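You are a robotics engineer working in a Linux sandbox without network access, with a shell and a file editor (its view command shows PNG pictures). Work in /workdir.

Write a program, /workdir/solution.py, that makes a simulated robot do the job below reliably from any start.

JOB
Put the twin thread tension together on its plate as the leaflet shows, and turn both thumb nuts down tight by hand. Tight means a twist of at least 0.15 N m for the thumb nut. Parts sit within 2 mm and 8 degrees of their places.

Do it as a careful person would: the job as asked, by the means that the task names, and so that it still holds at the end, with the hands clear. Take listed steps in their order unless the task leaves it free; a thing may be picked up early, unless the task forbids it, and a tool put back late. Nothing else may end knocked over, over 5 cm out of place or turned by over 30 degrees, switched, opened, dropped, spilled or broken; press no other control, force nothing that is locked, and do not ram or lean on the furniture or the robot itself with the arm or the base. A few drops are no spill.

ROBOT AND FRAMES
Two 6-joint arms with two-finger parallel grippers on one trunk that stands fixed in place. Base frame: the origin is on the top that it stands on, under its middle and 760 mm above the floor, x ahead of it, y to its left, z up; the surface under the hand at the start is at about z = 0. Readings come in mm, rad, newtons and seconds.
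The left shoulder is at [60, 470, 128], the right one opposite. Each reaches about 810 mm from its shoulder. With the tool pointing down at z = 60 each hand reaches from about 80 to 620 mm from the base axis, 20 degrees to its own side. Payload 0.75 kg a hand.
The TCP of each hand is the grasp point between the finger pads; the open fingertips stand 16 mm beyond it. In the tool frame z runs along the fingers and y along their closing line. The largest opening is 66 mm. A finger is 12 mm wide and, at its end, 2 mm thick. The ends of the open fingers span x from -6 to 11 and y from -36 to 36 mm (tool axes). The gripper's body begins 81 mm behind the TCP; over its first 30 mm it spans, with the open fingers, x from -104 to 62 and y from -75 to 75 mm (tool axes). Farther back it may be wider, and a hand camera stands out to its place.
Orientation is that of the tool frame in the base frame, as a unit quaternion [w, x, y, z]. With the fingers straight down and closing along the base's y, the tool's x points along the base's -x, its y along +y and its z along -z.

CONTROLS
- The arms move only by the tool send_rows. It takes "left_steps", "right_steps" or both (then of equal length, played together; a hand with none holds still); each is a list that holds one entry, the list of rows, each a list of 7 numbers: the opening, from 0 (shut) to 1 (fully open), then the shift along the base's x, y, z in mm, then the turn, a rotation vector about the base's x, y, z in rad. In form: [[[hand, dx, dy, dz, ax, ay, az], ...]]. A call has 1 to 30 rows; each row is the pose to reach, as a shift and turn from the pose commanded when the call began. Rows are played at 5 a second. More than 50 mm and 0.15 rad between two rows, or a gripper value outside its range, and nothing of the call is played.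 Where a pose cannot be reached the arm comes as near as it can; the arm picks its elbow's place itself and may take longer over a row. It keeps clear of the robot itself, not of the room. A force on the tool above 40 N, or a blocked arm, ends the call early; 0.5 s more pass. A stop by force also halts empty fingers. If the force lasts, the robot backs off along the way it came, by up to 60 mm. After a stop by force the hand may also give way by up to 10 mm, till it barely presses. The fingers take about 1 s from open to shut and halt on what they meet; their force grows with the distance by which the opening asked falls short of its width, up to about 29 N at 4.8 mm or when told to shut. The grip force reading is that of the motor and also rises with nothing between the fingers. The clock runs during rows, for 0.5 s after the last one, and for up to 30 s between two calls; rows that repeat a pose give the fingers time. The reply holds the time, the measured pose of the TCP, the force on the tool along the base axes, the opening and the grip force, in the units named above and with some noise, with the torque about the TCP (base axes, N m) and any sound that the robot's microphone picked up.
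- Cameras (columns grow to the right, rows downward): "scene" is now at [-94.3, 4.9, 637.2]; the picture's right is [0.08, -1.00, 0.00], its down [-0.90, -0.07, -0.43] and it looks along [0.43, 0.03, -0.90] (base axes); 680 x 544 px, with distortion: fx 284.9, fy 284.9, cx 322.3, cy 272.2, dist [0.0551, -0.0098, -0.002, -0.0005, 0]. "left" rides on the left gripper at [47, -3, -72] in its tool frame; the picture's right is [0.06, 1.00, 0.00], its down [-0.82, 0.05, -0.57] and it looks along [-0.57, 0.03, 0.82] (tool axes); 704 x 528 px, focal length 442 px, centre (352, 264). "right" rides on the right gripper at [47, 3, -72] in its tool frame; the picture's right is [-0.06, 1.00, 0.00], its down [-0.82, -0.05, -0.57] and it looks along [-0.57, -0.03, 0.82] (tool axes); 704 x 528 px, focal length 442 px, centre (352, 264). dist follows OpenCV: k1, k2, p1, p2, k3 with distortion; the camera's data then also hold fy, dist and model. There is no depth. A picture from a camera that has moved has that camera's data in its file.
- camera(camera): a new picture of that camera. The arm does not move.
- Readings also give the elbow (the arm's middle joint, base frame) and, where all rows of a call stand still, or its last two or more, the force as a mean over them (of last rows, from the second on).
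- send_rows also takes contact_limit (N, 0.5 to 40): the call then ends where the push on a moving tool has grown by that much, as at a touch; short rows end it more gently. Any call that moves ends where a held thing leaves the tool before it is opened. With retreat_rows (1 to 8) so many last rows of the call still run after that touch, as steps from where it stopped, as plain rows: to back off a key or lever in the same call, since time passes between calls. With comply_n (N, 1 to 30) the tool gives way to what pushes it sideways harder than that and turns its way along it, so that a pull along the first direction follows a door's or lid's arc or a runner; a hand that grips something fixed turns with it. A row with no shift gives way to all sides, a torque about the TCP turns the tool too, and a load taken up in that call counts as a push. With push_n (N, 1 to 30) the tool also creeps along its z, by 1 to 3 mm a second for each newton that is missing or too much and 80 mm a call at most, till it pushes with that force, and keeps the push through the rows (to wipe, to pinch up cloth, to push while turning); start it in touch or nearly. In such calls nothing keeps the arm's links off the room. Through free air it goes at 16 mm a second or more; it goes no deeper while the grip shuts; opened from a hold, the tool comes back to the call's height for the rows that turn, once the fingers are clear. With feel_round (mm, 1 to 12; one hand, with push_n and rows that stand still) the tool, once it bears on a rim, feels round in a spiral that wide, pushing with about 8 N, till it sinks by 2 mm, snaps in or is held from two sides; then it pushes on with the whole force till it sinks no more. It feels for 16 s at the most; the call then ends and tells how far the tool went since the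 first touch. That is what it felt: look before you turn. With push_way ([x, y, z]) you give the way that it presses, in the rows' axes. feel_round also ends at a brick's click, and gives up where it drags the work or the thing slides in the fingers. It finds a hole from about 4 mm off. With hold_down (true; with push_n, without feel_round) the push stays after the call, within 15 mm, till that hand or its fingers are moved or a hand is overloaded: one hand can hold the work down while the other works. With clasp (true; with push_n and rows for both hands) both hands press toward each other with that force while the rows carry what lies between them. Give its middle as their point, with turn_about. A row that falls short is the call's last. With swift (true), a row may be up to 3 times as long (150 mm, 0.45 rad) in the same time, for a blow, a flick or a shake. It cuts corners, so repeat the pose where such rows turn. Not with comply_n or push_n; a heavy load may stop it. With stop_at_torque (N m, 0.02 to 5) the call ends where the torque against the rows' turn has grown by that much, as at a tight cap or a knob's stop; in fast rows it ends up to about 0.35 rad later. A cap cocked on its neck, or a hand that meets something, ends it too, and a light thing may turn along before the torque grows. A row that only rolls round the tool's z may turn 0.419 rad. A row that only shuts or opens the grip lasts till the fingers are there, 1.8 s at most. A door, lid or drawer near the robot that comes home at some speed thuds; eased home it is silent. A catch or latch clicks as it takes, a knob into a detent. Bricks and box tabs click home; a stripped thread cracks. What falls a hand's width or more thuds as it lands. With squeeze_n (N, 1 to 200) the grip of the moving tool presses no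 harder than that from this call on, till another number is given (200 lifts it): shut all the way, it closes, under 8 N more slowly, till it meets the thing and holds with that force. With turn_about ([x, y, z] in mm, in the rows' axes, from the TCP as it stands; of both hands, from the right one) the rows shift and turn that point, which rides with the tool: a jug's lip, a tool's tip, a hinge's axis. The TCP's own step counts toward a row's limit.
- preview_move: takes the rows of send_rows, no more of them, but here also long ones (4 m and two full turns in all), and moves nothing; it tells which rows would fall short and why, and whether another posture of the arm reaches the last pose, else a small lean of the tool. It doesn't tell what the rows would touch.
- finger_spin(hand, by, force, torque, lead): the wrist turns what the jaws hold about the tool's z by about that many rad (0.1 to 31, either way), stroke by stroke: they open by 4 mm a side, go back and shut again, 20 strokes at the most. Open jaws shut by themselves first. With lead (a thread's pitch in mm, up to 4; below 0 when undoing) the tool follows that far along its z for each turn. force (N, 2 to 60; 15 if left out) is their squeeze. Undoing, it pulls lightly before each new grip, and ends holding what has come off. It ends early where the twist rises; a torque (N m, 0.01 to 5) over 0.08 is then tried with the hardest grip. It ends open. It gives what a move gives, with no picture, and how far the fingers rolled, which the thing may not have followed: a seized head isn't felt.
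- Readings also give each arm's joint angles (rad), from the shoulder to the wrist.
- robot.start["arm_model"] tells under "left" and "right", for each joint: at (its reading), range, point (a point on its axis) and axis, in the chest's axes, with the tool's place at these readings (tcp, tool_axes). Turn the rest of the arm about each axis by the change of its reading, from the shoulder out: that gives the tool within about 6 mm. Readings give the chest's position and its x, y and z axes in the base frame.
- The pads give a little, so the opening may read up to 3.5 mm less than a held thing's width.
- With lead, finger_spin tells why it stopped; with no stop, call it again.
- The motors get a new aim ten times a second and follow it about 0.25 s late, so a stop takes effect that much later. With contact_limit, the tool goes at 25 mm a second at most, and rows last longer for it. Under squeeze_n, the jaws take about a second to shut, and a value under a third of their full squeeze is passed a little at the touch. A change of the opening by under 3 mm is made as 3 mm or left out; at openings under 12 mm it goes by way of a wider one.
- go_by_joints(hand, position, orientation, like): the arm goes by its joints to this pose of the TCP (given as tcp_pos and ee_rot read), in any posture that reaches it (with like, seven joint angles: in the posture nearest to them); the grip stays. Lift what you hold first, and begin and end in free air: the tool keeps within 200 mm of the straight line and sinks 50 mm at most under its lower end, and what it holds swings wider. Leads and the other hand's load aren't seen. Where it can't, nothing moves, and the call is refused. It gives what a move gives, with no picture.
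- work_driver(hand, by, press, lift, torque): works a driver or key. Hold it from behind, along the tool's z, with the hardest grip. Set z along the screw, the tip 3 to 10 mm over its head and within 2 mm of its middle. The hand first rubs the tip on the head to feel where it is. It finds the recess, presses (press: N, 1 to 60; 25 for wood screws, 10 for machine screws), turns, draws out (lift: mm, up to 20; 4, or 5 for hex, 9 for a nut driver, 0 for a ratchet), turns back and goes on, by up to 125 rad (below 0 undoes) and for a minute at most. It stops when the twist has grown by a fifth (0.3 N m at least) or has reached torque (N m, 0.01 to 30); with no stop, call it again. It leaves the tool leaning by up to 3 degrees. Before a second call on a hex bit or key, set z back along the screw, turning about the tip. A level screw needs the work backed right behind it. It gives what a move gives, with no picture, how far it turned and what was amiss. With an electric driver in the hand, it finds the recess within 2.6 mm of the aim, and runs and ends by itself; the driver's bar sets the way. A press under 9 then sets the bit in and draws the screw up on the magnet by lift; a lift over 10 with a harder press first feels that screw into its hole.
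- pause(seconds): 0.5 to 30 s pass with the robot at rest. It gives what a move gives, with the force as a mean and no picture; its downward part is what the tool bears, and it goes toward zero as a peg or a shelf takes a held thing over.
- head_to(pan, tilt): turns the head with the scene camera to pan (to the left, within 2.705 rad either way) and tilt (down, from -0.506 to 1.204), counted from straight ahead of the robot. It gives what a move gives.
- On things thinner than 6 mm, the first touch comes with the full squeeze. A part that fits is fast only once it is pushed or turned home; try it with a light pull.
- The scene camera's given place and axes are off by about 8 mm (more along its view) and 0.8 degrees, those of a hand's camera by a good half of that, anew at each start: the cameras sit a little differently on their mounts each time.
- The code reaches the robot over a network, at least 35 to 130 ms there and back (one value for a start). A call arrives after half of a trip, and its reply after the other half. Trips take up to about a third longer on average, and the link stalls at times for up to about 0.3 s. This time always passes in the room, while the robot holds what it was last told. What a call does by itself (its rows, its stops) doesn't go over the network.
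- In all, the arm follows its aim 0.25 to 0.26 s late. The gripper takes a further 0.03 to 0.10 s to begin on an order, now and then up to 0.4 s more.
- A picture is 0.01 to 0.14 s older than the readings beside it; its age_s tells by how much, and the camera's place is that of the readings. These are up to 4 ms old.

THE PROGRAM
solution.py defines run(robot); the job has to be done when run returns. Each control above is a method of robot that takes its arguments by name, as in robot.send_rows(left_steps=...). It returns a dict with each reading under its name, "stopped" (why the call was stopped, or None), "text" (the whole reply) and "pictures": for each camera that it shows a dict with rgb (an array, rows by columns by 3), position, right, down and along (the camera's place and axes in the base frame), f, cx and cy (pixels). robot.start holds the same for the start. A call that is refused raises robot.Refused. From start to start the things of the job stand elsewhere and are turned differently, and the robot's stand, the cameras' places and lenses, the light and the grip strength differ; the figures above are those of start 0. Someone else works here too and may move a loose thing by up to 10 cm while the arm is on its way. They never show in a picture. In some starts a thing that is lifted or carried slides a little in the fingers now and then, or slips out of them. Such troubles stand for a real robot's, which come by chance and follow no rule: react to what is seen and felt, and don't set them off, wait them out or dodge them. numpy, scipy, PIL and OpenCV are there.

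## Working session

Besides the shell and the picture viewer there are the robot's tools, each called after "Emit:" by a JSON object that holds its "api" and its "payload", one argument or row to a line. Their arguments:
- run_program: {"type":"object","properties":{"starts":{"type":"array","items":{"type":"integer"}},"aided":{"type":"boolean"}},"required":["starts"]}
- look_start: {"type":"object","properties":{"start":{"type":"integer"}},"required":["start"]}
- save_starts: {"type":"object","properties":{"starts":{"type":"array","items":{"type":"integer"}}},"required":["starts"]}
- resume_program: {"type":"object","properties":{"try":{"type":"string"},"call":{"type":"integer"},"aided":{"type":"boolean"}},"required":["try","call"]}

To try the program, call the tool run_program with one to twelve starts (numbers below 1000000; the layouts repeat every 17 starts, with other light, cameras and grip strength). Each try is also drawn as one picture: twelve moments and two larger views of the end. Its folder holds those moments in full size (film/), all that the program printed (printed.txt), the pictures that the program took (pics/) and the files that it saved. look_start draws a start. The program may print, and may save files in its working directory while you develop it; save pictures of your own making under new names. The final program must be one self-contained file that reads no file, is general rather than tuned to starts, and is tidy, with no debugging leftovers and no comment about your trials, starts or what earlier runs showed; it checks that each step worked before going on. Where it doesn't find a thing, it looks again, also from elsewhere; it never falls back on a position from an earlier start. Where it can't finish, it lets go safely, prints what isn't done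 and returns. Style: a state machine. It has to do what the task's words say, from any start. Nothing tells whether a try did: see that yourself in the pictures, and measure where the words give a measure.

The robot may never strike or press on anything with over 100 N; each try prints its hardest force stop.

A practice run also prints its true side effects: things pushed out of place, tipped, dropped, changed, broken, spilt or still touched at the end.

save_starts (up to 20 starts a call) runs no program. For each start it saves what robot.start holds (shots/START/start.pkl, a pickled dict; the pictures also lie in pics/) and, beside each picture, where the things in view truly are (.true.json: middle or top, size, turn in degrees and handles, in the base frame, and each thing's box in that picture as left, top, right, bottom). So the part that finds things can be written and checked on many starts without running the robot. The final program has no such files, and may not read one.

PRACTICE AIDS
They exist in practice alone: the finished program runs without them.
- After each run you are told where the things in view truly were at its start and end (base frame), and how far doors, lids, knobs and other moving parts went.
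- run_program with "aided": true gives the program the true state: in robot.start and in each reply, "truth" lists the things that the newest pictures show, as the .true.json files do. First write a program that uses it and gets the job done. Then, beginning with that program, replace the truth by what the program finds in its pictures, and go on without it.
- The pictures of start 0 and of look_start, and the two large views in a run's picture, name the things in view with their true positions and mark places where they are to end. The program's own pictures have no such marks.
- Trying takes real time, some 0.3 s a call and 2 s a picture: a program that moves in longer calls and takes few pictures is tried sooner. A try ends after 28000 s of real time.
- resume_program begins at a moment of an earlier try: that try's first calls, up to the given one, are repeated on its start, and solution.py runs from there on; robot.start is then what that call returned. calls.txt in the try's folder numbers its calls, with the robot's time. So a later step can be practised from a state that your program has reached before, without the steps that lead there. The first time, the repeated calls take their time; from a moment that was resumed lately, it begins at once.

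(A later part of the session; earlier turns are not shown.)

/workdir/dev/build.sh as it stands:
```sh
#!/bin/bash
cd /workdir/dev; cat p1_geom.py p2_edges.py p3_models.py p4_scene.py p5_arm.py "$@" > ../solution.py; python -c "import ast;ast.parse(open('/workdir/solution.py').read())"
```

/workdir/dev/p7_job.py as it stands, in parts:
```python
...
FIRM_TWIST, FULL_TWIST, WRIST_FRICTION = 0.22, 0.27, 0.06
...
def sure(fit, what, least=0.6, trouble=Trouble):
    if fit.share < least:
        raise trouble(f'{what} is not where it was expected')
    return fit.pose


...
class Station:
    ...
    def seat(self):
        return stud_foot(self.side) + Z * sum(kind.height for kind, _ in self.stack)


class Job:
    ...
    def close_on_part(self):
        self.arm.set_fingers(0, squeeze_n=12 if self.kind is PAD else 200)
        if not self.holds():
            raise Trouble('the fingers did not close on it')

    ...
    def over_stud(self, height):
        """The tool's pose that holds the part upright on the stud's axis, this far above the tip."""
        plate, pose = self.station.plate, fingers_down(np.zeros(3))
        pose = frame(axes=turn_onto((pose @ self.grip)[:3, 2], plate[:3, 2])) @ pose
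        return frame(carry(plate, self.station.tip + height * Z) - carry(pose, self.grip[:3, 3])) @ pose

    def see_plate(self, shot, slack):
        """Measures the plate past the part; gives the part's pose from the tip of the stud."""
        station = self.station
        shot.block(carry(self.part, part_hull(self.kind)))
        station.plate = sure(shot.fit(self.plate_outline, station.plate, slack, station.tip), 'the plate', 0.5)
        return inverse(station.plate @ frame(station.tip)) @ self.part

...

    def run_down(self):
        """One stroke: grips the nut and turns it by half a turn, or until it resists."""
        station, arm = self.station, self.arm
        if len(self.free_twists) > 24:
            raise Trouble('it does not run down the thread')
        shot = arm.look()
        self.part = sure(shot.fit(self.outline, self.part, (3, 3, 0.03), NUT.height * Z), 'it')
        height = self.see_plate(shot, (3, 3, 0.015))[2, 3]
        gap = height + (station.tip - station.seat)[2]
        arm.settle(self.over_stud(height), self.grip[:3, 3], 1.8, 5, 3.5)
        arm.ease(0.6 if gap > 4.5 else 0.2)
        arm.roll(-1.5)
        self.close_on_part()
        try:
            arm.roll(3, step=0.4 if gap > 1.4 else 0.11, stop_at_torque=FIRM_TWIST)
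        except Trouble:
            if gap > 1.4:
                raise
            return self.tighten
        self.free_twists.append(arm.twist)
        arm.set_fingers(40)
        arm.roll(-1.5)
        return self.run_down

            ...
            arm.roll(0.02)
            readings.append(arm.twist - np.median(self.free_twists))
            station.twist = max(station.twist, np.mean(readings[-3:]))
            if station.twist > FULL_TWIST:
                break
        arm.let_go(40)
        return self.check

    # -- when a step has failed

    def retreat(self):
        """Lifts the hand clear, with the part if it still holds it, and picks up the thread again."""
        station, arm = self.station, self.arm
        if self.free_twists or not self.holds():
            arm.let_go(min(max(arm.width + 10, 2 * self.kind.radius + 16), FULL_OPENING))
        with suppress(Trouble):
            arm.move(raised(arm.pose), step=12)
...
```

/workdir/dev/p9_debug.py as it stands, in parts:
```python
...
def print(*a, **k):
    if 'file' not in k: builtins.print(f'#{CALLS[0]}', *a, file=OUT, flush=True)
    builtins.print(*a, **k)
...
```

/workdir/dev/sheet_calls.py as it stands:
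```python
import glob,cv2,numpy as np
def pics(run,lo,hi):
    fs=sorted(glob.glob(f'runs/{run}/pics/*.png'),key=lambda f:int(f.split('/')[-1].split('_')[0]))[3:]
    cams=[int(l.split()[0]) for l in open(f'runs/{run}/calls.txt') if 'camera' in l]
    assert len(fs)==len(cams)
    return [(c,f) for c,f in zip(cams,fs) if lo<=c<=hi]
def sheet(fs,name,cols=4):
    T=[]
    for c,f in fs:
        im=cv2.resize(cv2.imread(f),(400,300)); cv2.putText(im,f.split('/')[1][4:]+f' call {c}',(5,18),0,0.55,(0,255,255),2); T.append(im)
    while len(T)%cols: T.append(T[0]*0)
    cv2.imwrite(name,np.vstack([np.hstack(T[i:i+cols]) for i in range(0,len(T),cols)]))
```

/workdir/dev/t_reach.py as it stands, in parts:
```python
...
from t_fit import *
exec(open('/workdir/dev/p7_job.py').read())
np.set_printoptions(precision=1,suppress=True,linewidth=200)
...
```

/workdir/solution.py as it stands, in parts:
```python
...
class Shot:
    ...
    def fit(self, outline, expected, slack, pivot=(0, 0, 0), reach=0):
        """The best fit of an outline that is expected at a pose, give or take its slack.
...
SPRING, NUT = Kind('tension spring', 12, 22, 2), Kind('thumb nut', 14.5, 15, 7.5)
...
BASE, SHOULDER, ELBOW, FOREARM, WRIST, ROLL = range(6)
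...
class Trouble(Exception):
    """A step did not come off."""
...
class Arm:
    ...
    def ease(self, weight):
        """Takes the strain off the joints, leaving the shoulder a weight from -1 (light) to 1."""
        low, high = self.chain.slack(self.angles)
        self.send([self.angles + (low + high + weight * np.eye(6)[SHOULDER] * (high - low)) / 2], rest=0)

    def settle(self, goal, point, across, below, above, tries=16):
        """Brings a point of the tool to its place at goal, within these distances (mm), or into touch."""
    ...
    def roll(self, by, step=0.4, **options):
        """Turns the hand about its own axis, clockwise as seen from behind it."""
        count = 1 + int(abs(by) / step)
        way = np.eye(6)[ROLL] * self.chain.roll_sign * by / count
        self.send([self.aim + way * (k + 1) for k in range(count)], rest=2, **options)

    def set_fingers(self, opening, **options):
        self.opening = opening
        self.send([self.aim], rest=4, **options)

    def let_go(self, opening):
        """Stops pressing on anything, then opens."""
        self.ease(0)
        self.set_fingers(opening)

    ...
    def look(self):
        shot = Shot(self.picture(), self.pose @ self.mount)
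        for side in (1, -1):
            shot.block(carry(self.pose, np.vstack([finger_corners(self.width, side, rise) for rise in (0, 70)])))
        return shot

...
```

Emit:
{"api": "run_program", "payload": {
  "starts": [99,123,76,122,93,65],
  "aided": true
}}

```text
start 99: the program ran to its end; ended at 1224 s after 661 calls; force stops 0; side effects: none; picture: runs/038_start99/film.png
truly, at the start (base frame, mm): felt pad middle [50.0, 235.0, 24.0], turned -129.0 degrees; tension disc middle [94.0, 289.0, 24.0], turned -129.0 degrees; tension disc middle [104.0, 191.0, 24.0], turned -129.0 degrees; tension spring middle [149.0, 245.0, 33.0], turned -129.0 degrees; felt pad middle [249.0, -237.0, 24.0], turned -83.0 degrees; tension disc middle [171.0, -176.0, 24.0], turned -83.0 degrees; tension disc middle [240.0, -168.0, 24.0], turned -83.0 degrees; tension spring middle [179.0, -246.0, 33.0], turned -83.0 degrees; thumb nut middle [274.0, 430.0, 8.0], turned 49.0 degrees; thumb nut middle [165.0, -346.0, 8.0], turned 169.0 degrees; leaflet middle [399.0, -640.0, 133.0], turned -90.0 degrees; peg board middle [99.0, 240.0, 14.0], turned -129.0 degrees; large red heel lift middle [187.0, -630.0, 23.0], turned -90.0 degrees; large brown heel lift middle [185.0, -720.0, 23.0], turned -90.0 degrees; lift board middle [188.0, -720.0, 10.0], turned -90.0 degrees; peg board middle [210.0, -207.0, 14.0], turned -83.0 degrees
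truly, at the end (base frame, mm): felt pad middle [229.0, 66.0, 48.0], turned -51.0 degrees; tension disc middle [230.0, 66.0, 56.0], turned -46.0 degrees; tension disc middle [230.0, 66.0, 52.0], turned -47.0 degrees; tension spring middle [229.0, 66.0, 69.0], turned -26.0 degrees; felt pad middle [230.0, -6.0, 48.0], turned 173.0 degrees; tension disc middle [230.0, -6.0, 56.0], turned -140.0 degrees; tension disc middle [230.0, -6.0, 52.0], turned 169.0 degrees; tension spring middle [230.0, -6.0, 69.0], turned -168.0 degrees; thumb nut middle [230.0, 66.0, 87.0], turned 169.0 degrees; thumb nut middle [230.0, -6.0, 87.0], turned -25.0 degrees; peg board middle [210.0, -207.0, 14.0], turned -83.0 degrees; peg board middle [99.0, 240.0, 14.0], turned -129.0 degrees; large red heel lift middle [187.0, -630.0, 23.0], turned -90.0 degrees; leaflet middle [399.0, -640.0, 133.0], turned -90.0 degrees; large brown heel lift middle [185.0, -720.0, 23.0], turned -90.0 degrees; lift board middle [188.0, -720.0, 10.0], turned -90.0 degrees
right thumb nut: it is not where it was expected
right thumb nut: the fingers did not close on it
Done: the nuts are tight at 0.28 and 0.32 N m.

start 123: the program ran to its end; ended at 1299 s after 768 calls; force stops 0; side effects: none; picture: runs/038_start123/film.png
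truly, at the start (base frame, mm): felt pad middle [138.0, 235.0, 24.0], turned -98.0 degrees; tension disc middle [148.0, 304.0, 24.0], turned -98.0 degrees; tension disc middle [207.0, 225.0, 24.0], turned -98.0 degrees; tension spring middle [217.0, 294.0, 33.0], turned -98.0 degrees; felt pad middle [205.0, -195.0, 24.0], turned -129.0 degrees; tension disc middle [195.0, -97.0, 24.0], turned -129.0 degrees; tension disc middle [249.0, -141.0, 24.0], turned -129.0 degrees; tension spring middle [151.0, -152.0, 33.0], turned -129.0 degrees; thumb nut middle [183.0, 79.0, 8.0], turned -88.0 degrees; thumb nut middle [248.0, -397.0, 8.0], turned -97.0 degrees; leaflet middle [537.0, -21.0, 133.0], turned -77.0 degrees; peg board middle [200.0, -146.0, 14.0], turned -129.0 degrees; peg board middle [178.0, 265.0, 14.0], turned -98.0 degrees
truly, at the end (base frame, mm): felt pad middle [280.0, 66.0, 48.0], turned 47.0 degrees; tension disc middle [280.0, 66.0, 56.0], turned -41.0 degrees; tension disc middle [280.0, 66.0, 52.0], turned -42.0 degrees; tension spring middle [280.0, 66.0, 69.0], turned -30.0 degrees; felt pad middle [280.0, -6.0, 48.0], turned -136.0 degrees; tension disc middle [280.0, -6.0, 56.0], turned 132.0 degrees; tension disc middle [280.0, -6.0, 52.0], turned -137.0 degrees; tension spring middle [280.0, -6.0, 69.0], turned 142.0 degrees; thumb nut middle [280.0, 66.0, 87.0], turned 21.0 degrees; thumb nut middle [280.0, -6.0, 87.0], turned -151.0 degrees; peg board middle [178.0, 265.0, 14.0], turned -99.0 degrees; peg board middle [201.0, -146.0, 14.0], turned -129.0 degrees; large red heel lift middle [237.0, -630.0, 23.0], turned -90.0 degrees; leaflet middle [449.0, -640.0, 133.0], turned -90.0 degrees; large brown heel lift middle [235.0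, -720.0, 23.0], turned -90.0 degrees; lift board middle [238.0, -720.0, 10.0], turned -90.0 degrees
Done: the nuts are tight at 0.28 and 0.27 N m.

start 76: the program ran to its end; ended at 1177 s after 671 calls; force stops 0; side effects: none; picture: runs/038_start76/film.png
truly, at the start (base frame, mm): felt pad middle [235.0, 109.0, 24.0], turned -73.0 degrees; tension disc middle [215.0, 176.0, 24.0], turned -73.0 degrees; tension disc middle [302.0, 130.0, 24.0], turned -73.0 degrees; tension spring middle [282.0, 197.0, 33.0], turned -73.0 degrees; felt pad middle [295.0, -336.0, 24.0], turned -86.0 degrees; tension disc middle [220.0, -271.0, 24.0], turned -86.0 degrees; tension disc middle [290.0, -266.0, 24.0], turned -86.0 degrees; tension spring middle [225.0, -340.0, 33.0], turned -86.0 degrees; thumb nut middle [220.0, 267.0, 8.0], turned 21.0 degrees; thumb nut middle [50.0, -341.0, 8.0], turned 36.0 degrees; leaflet middle [475.0, -107.0, 133.0], turned -84.0 degrees; peg board middle [259.0, 153.0, 14.0], turned -73.0 degrees; peg board middle [257.0, -303.0, 14.0], turned -86.0 degrees
truly, at the end (base frame, mm): felt pad middle [280.0, -35.0, 48.0], turned 41.0 degrees; tension disc middle [280.0, -34.0, 56.0], turned 33.0 degrees; tension disc middle [280.0, -35.0, 52.0], turned 41.0 degrees; tension spring middle [280.0, -35.0, 69.0], turned -4.0 degrees; felt pad middle [280.0, -106.0, 48.0], turned 177.0 degrees; tension disc middle [280.0, -106.0, 56.0], turned -131.0 degrees; tension disc middle [279.0, -106.0, 52.0], turned 134.0 degrees; tension spring middle [280.0, -106.0, 69.0], turned -91.0 degrees; thumb nut middle [280.0, -34.0, 87.0], turned 41.0 degrees; thumb nut middle [280.0, -106.0, 87.0], turned -94.0 degrees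; peg board middle [257.0, -303.0, 14.0], turned -86.0 degrees; peg board middle [259.0, 152.0, 14.0], turned -72.0 degrees; leaflet middle [475.0, -107.0, 133.0], turned -84.0 degrees; large red heel lift middle [237.0, -730.0, 23.0], turned -90.0 degrees
left thumb nut: the fingers did not close on it
Done: the nuts are tight at 0.27 and 0.29 N m.

start 122: the program ran to its end; ended at 1272 s after 750 calls; force stops 0; side effects: none; picture: runs/038_start122/film.png
truly, at the start (base frame, mm): felt pad middle [216.0, 261.0, 24.0], turned -90.0 degrees; tension disc middle [216.0, 331.0, 24.0], turned -90.0 degrees; tension disc middle [286.0, 260.0, 24.0], turned -90.0 degrees; tension spring middle [286.0, 330.0, 33.0], turned -90.0 degrees; felt pad middle [287.0, -158.0, 24.0], turned -101.0 degrees; tension disc middle [232.0, -75.0, 24.0], turned -101.0 degrees; tension disc middle [301.0, -89.0, 24.0], turned -101.0 degrees; tension spring middle [218.0, -144.0, 33.0], turned -101.0 degrees; thumb nut middle [305.0, 90.0, 8.0], turned -7.0 degrees; thumb nut middle [142.0, -218.0, 8.0], turned 68.0 degrees; peg board middle [260.0, -117.0, 14.0], turned -101.0 degrees; leaflet middle [496.0, 93.0, 133.0], turned -96.0 degrees; peg board middle [251.0, 295.0, 14.0], turned -90.0 degrees
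truly, at the end (base frame, mm): felt pad middle [230.0, 116.0, 48.0], turned 48.0 degrees; tension disc middle [229.0, 116.0, 56.0], turned -87.0 degrees; tension disc middle [230.0, 116.0, 52.0], turned 4.0 degrees; tension spring middle [230.0, 116.0, 69.0], turned 2.0 degrees; felt pad middle [230.0, 44.0, 48.0], turned 171.0 degrees; tension disc middle [230.0, 44.0, 56.0], turned 139.0 degrees; tension disc middle [230.0, 44.0, 52.0], turned 164.0 degrees; tension spring middle [230.0, 44.0, 69.0], turned 179.0 degrees; thumb nut middle [230.0, 116.0, 87.0], turned 102.0 degrees; thumb nut middle [230.0, 44.0, 87.0], turned -56.0 degrees; peg board middle [251.0, 295.0, 14.0], turned -90.0 degrees; large red heel lift middle [187.0, -580.0, 23.0], turned -90.0 degrees; leaflet middle [399.0, -590.0, 133.0], turned -90.0 degrees; peg board middle [260.0, -116.0, 14.0], turned -101.0 degrees; large brown heel lift middle [185.0, -670.0, 23.0], turned -90.0 degrees; lift board middle [188.0, -670.0, 10.0], turned -90.0 degrees
Done: the nuts are tight at 0.27 and 0.28 N m.

start 93: the program ran to its end; ended at 1189 s after 703 calls; force stops 0; side effects: none; picture: runs/038_start93/film.png
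truly, at the start (base frame, mm): felt pad middle [235.0, 109.0, 24.0], turned -73.0 degrees; tension disc middle [215.0, 176.0, 24.0], turned -73.0 degrees; tension disc middle [302.0, 130.0, 24.0], turned -73.0 degrees; tension spring middle [282.0, 197.0, 33.0], turned -73.0 degrees; felt pad middle [295.0, -336.0, 24.0], turned -86.0 degrees; tension disc middle [220.0, -271.0, 24.0], turned -86.0 degrees; tension disc middle [290.0, -266.0, 24.0], turned -86.0 degrees; tension spring middle [225.0, -340.0, 33.0], turned -86.0 degrees; thumb nut middle [220.0, 267.0, 8.0], turned 21.0 degrees; thumb nut middle [50.0, -341.0, 8.0], turned 36.0 degrees; leaflet middle [475.0, -107.0, 133.0], turned -84.0 degrees; peg board middle [259.0, 153.0, 14.0], turned -73.0 degrees; peg board middle [257.0, -303.0, 14.0], turned -86.0 degrees
truly, at the end (base frame, mm): felt pad middle [280.0, -34.0, 48.0], turned 39.0 degrees; tension disc middle [280.0, -34.0, 56.0], turned 33.0 degrees; tension disc middle [280.0, -34.0, 52.0], turned 40.0 degrees; tension spring middle [280.0, -34.0, 69.0], turned -6.0 degrees; felt pad middle [280.0, -106.0, 48.0], turned 177.0 degrees; tension disc middle [280.0, -106.0, 56.0], turned -130.0 degrees; tension disc middle [280.0, -106.0, 52.0], turned 133.0 degrees; tension spring middle [280.0, -106.0, 69.0], turned -91.0 degrees; thumb nut middle [280.0, -34.0, 87.0], turned 27.0 degrees; thumb nut middle [280.0, -106.0, 87.0], turned -141.0 degrees; peg board middle [257.0, -303.0, 14.0], turned -86.0 degrees; peg board middle [259.0, 153.0, 14.0], turned -73.0 degrees; leaflet middle [475.0, -107.0, 133.0], turned -84.0 degrees; large red heel lift middle [237.0, -730.0, 23.0], turned -90.0 degrees
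left thumb nut: the fingers did not close on it
Done: the nuts are tight at 0.27 and 0.28 N m.

start 65: the program ran to its end; ended at 1115 s after 633 calls; force stops 0; side effects: none; picture: runs/038_start65/film.png
truly, at the start (base frame, mm): felt pad middle [50.0, 235.0, 24.0], turned -129.0 degrees; tension disc middle [94.0, 289.0, 24.0], turned -129.0 degrees; tension disc middle [104.0, 191.0, 24.0], turned -129.0 degrees; tension spring middle [149.0, 245.0, 33.0], turned -129.0 degrees; felt pad middle [249.0, -237.0, 24.0], turned -83.0 degrees; tension disc middle [171.0, -176.0, 24.0], turned -83.0 degrees; tension disc middle [240.0, -168.0, 24.0], turned -83.0 degrees; tension spring middle [179.0, -246.0, 33.0], turned -83.0 degrees; thumb nut middle [274.0, 430.0, 8.0], turned 49.0 degrees; thumb nut middle [165.0, -346.0, 8.0], turned 169.0 degrees; leaflet middle [399.0, -640.0, 133.0], turned -90.0 degrees; large red heel lift middle [187.0, -630.0, 23.0], turned -90.0 degrees; peg board middle [99.0, 240.0, 14.0], turned -129.0 degrees; lift board middle [188.0, -720.0, 10.0], turned -90.0 degrees; peg board middle [210.0, -207.0, 14.0], turned -83.0 degrees; leaflet middle [489.0, -60.0, 133.0], turned -79.0 degrees
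truly, at the end (base frame, mm): felt pad middle [230.0, 66.0, 48.0], turned -51.0 degrees; tension disc middle [230.0, 66.0, 56.0], turned -48.0 degrees; tension disc middle [230.0, 66.0, 52.0], turned -46.0 degrees; tension spring middle [230.0, 66.0, 69.0], turned -44.0 degrees; felt pad middle [230.0, -6.0, 48.0], turned 173.0 degrees; tension disc middle [230.0, -6.0, 56.0], turned -139.0 degrees; tension disc middle [230.0, -6.0, 52.0], turned 172.0 degrees; tension spring middle [230.0, -6.0, 69.0], turned -178.0 degrees; thumb nut middle [230.0, 66.0, 87.0], turned 169.0 degrees; thumb nut middle [230.0, -6.0, 87.0], turned 71.0 degrees; peg board middle [209.0, -207.0, 14.0], turned -83.0 degrees; peg board middle [99.0, 240.0, 14.0], turned -129.0 degrees; large red heel lift middle [187.0, -630.0, 23.0], turned -90.0 degrees; leaflet middle [399.0, -640.0, 133.0], turned -90.0 degrees; large brown heel lift middle [185.0, -720.0, 23.0], turned -90.0 degrees; lift board middle [188.0, -720.0, 10.0], turned -90.0 degrees
right thumb nut: the fingers did not close on it
Done: the nuts are tight at 0.30 and 0.29 N m.
```

```bash
cd /workdir && cp dev/solution_final.py solution.py; for d in runs/038_*; do echo "== $d"; cat $d/twist.txt | sed 's/, /,/g'; done
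```

```text
== runs/038_start122
left RUN twist 0.274 base 0.030 steps 11 [-0.0,0.15,0.2,0.2,0.25,0.2,0.23,0.21,0.27,0.25,0.3] F [-1.3  2.1 -4. ]
left AFTER free 0.038 [(-0.002,0),(0.18,1),(0.217,2),(0.172,3),(0.185,3),(0.141,4),(0.127,4),(0.133,5)]
right RUN twist 0.279 base 0.055 steps 25 [-0.06,0.1,0.22,0.22,0.13,0.17,0.2,0.15,0.16,0.1,0.13,0.07,-0.03,0.09,0.11,0.12,0.16,0.2,0.21,0.22,0.28,0.23,0.28,0.26,0.29] F [-1.7 -5.2 -5.2]
right AFTER free 0.025 [(0.043,0),(0.243,1),(0.251,2),(0.228,3),(0.221,3),(0.213,4),(0.208,5)]
== runs/038_start123
left RUN twist 0.280 base 0.060 steps 7 [0.04,0.2,0.19,0.23,0.27,0.28,0.29] F [-3.1  5.4 -7.1]
left AFTER free -0.002 [(0.086,0),(0.272,1),(0.251,2),(0.242,3),(0.219,3),(0.192,4),(0.162,4),(0.16,5)]
right RUN twist 0.273 base 0.061 steps 11 [-0.03,0.14,0.24,0.18,0.18,0.19,0.25,0.23,0.23,0.27,0.32] F [ 0.6  0.3 -0.9]
right AFTER free 0.030 [(0.033,0),(0.225,1),(0.238,2),(0.204,3),(0.242,4),(0.214,5)]
== runs/038_start65
left RUN twist 0.301 base 0.044 steps 5 [0.06,0.22,0.27,0.28,0.35] F [-3.2  6.2 -5.1]
left AFTER free 0.059 [(0.008,0),(0.106,1),(0.099,1),(0.028,1),(0.039,1),(0.084,1),(0.176,2),(0.204,3),(0.24,4)]
right RUN twist 0.285 base 0.061 steps 4 [0.11,0.26,0.3,0.29] F [-2.9 -8.6 -7.2]
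== runs/038_start76
left RUN twist 0.274 base 0.043 steps 4 [-0.06,0.25,0.28,0.29] F [-3.2  5.7 -6.6]
right RUN twist 0.285 base 0.033 steps 4 [0.05,0.24,0.29,0.32] F [-2.8 -5.  -6.1]
right AFTER free 0.023 [(0.009,0),(0.18,0),(0.13,1),(0.127,1),(0.103,1),(0.147,2),(0.19,2),(0.248,3),(0.253,5)]
== runs/038_start93
left RUN twist 0.270 base 0.058 steps 4 [0.04,0.22,0.28,0.31] F [-4.5  9.6 -6.2]
right RUN twist 0.284 base 0.090 steps 15 [-0.08,0.06,0.17,0.22,0.15,0.16,0.22,0.21,0.17,0.2,0.25,0.27,0.25,0.27,0.33] F [-0.4 -2.8 -4.2]
right AFTER free 0.043 [(0.01,0),(0.21,1),(0.229,2),(0.229,3),(0.244,3),(0.164,4),(0.153,4),(0.123,4),(0.11,4)]
== runs/038_start99
left RUN twist 0.285 base 0.039 steps 6 [0.06,0.19,0.23,0.25,0.28,0.32] F [-2.9  5.8 -7. ]
left AFTER free 0.044 [(0.009,0),(0.218,1),(0.145,2),(0.196,3),(0.176,3),(0.227,4),(0.237,5)]
right RUN twist 0.324 base 0.062 steps 4 [0.16,0.29,0.35,0.33] F [-3.1 -8.2 -6.4]
```

```bash
cd /workdir && python - <<'EOF'
import sys; sys.path.insert(0,'/workdir/dev')
from sheet_calls import *
code={'send_rows':'s','camera':'C','preview_move':'p','head_to':'H','go_by_joints':'G'}
F=[]
for run in ('038_start76','038_start93','038_start65','038_start99'):
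    L=[l.split() for l in open(f'runs/{run}/calls.txt')]
    s=''.join(code.get(l[3],'?') for l in L)
    import re
    m=[x for x in re.finditer(r'Cs{16,18}GsG',s)]
    for x in m:
        a=x.start()+1; print(run,a,s[a-22:x.end()+4],[round(float(L[k][1])-float(L[k-1][1]),1) for k in range(a-14,x.end())])
        F+=pics(run,a-30,a)[-2:]
sheet(F,'dev/v1.png')
EOF
```

```text
038_start76 416 sssssCsssssssssssssssCsssssssssssssssssGsGsCsH [1.9, 1.8, 5.8, 0.9, 1.8, 1.9, 0.8, 1.3, 1.2, 1.3, 1.2, 0.8, 1.9, 0.1, 1.5, 1.2, 1.3, 1.2, 1.3, 1.2, 1.3, 1.2, 1.4, 1.2, 1.3, 1.2, 1.3, 2.0, 1.0, 2.3, 1.5, 0.8, 1.3, 0.8]
038_start93 426 ssssssCssssssssssssssCsssssssssssssssssGsGsCsH [1.7, 2.0, 6.3, 0.8, 1.7, 2.0, 0.8, 1.2, 1.2, 1.2, 1.2, 0.8, 1.7, 0.1, 1.4, 1.2, 1.2, 1.2, 1.2, 1.2, 1.1, 1.2, 1.2, 1.2, 1.2, 1.2, 1.2, 2.1, 0.8, 2.2, 1.2, 0.8, 1.2, 0.8]
038_start65 610 ssssssCssssssssssssssCsssssssssssssssssGsGsCs [1.8, 1.8, 5.6, 0.7, 1.8, 1.8, 0.8, 1.1, 1.2, 1.2, 1.1, 0.8, 1.8, 0.1, 1.4, 1.1, 1.2, 1.2, 1.2, 1.2, 1.2, 1.1, 1.2, 1.2, 1.2, 1.1, 1.2, 2.0, 1.0, 2.3, 1.4, 0.8, 1.2, 0.7]
038_start99 638 ssssssCssssssssssssssCsssssssssssssssssGsGsCs [1.8, 2.0, 1.1, 0.8, 1.9, 1.8, 0.8, 1.2, 1.2, 1.3, 1.2, 0.8, 1.9, 0.1, 1.4, 1.3, 1.2, 1.2, 1.2, 1.3, 1.2, 1.2, 1.2, 1.2, 1.3, 1.2, 1.2, 2.2, 0.9, 2.2, 1.5, 0.8, 1.3, 0.8]
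```

View /workdir/dev/v1.png

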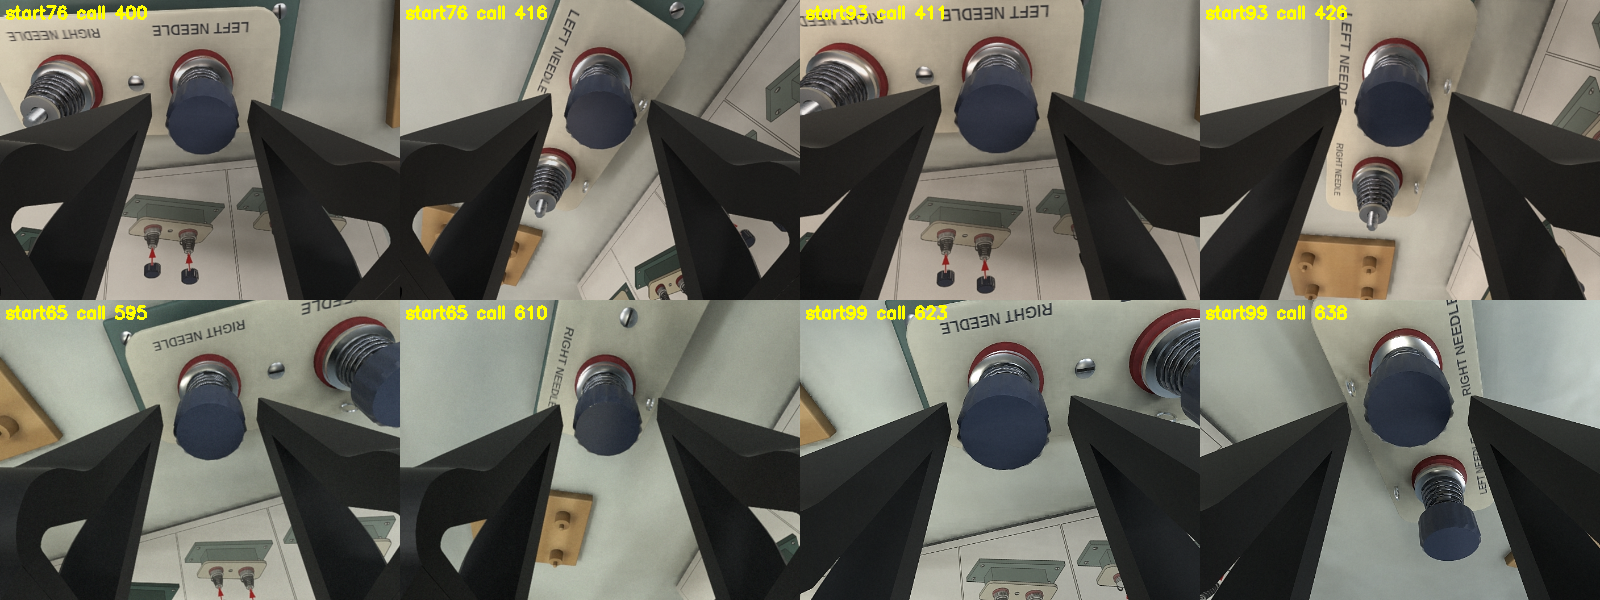

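```bash
cd /workdir && python - <<'EOF'
p='dev/p7_job.py'; s=open(p).read()
old=s[s.index('    def run_down(self):'):s.index('    # -- when a step has failed')]
new='''    def centre_on_nut(self):
        """Brings the open fingers round the nut by sight; gives how far the nut is from its seat."""
        station, arm = self.station, self.arm
        shot = arm.look()
        self.part = sure(shot.fit(self.outline, self.part, (3, 3, 0.03), NUT.height * Z), 'it')
        height = self.see_plate(shot, (3, 3, 0.015))[2, 3]
        gap = height + (station.tip - station.seat)[2]
        arm.settle(self.over_stud(height), self.grip[:3, 3], 1.8, 5, 3.5)
        arm.ease(0.6 if gap > 4.5 else 0.2)
        return gap

    def run_down(self):
        """One stroke: grips the nut and turns it by half a turn, or until it resists."""
        if len(self.free_twists) > 24:
            raise Trouble('it does not run down the thread')
        arm, gap = self.arm, self.centre_on_nut()
        middle = arm.aim[ROLL]
        arm.roll(-1.5)
        self.close_on_part()
        try:
            arm.roll(3, step=0.4 if gap > 1.4 else 0.11, stop_at_torque=FIRM_TWIST)
        except Trouble:
            if gap > 1.4:
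                raise
            arm.let_go(40)
            arm.roll(arm.chain.roll_sign * (middle - arm.aim[ROLL]))
            return self.tighten
        self.free_twists.append(arm.twist)
        arm.set_fingers(40)
        arm.roll(-1.5)
        return self.run_down

    def tighten(self):
        """Grips the nut anew, free of the stroke's strain, and leans on it for the full twist.

        The twist counts as a mean of three readings, less that of the free strokes."""
        station, arm = self.station, self.arm
        station.twist, readings = 0.0, [0.0, 0.0]
        self.centre_on_nut()
        self.close_on_part()
        for _ in range(30):
            arm.roll(0.02)
            readings.append(arm.twist - np.median(self.free_twists))
            station.twist = max(station.twist, np.mean(readings[-3:]))
            if station.twist > FULL_TWIST:
                break
        arm.let_go(40)
        return self.check

'''
open(p,'w').write(s.replace(old,new))
EOF
dev/build.sh p7_job.py && md5sum solution.py && cp solution.py dev/solution_final2.py && grep -n "_TWIST" solution.py; python -m pyflakes solution.py 2>&1 | head
```

```text
6c5e7405a1a4f0cc03061fddb126caee  solution.py
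799:FIRM_TWIST, FULL_TWIST, WRIST_FRICTION = 0.22, 0.27, 0.06
1216:            if part[2, 3] < 2.5 and tilt(part) < 0.14 and (station.twist > FIRM_TWIST or kind is not NUT):
1257:            arm.roll(3, step=0.4 if gap > 1.4 else 0.11, stop_at_torque=FIRM_TWIST)
1281:            if station.twist > FULL_TWIST:
python3.13: No module named pyflakes
```

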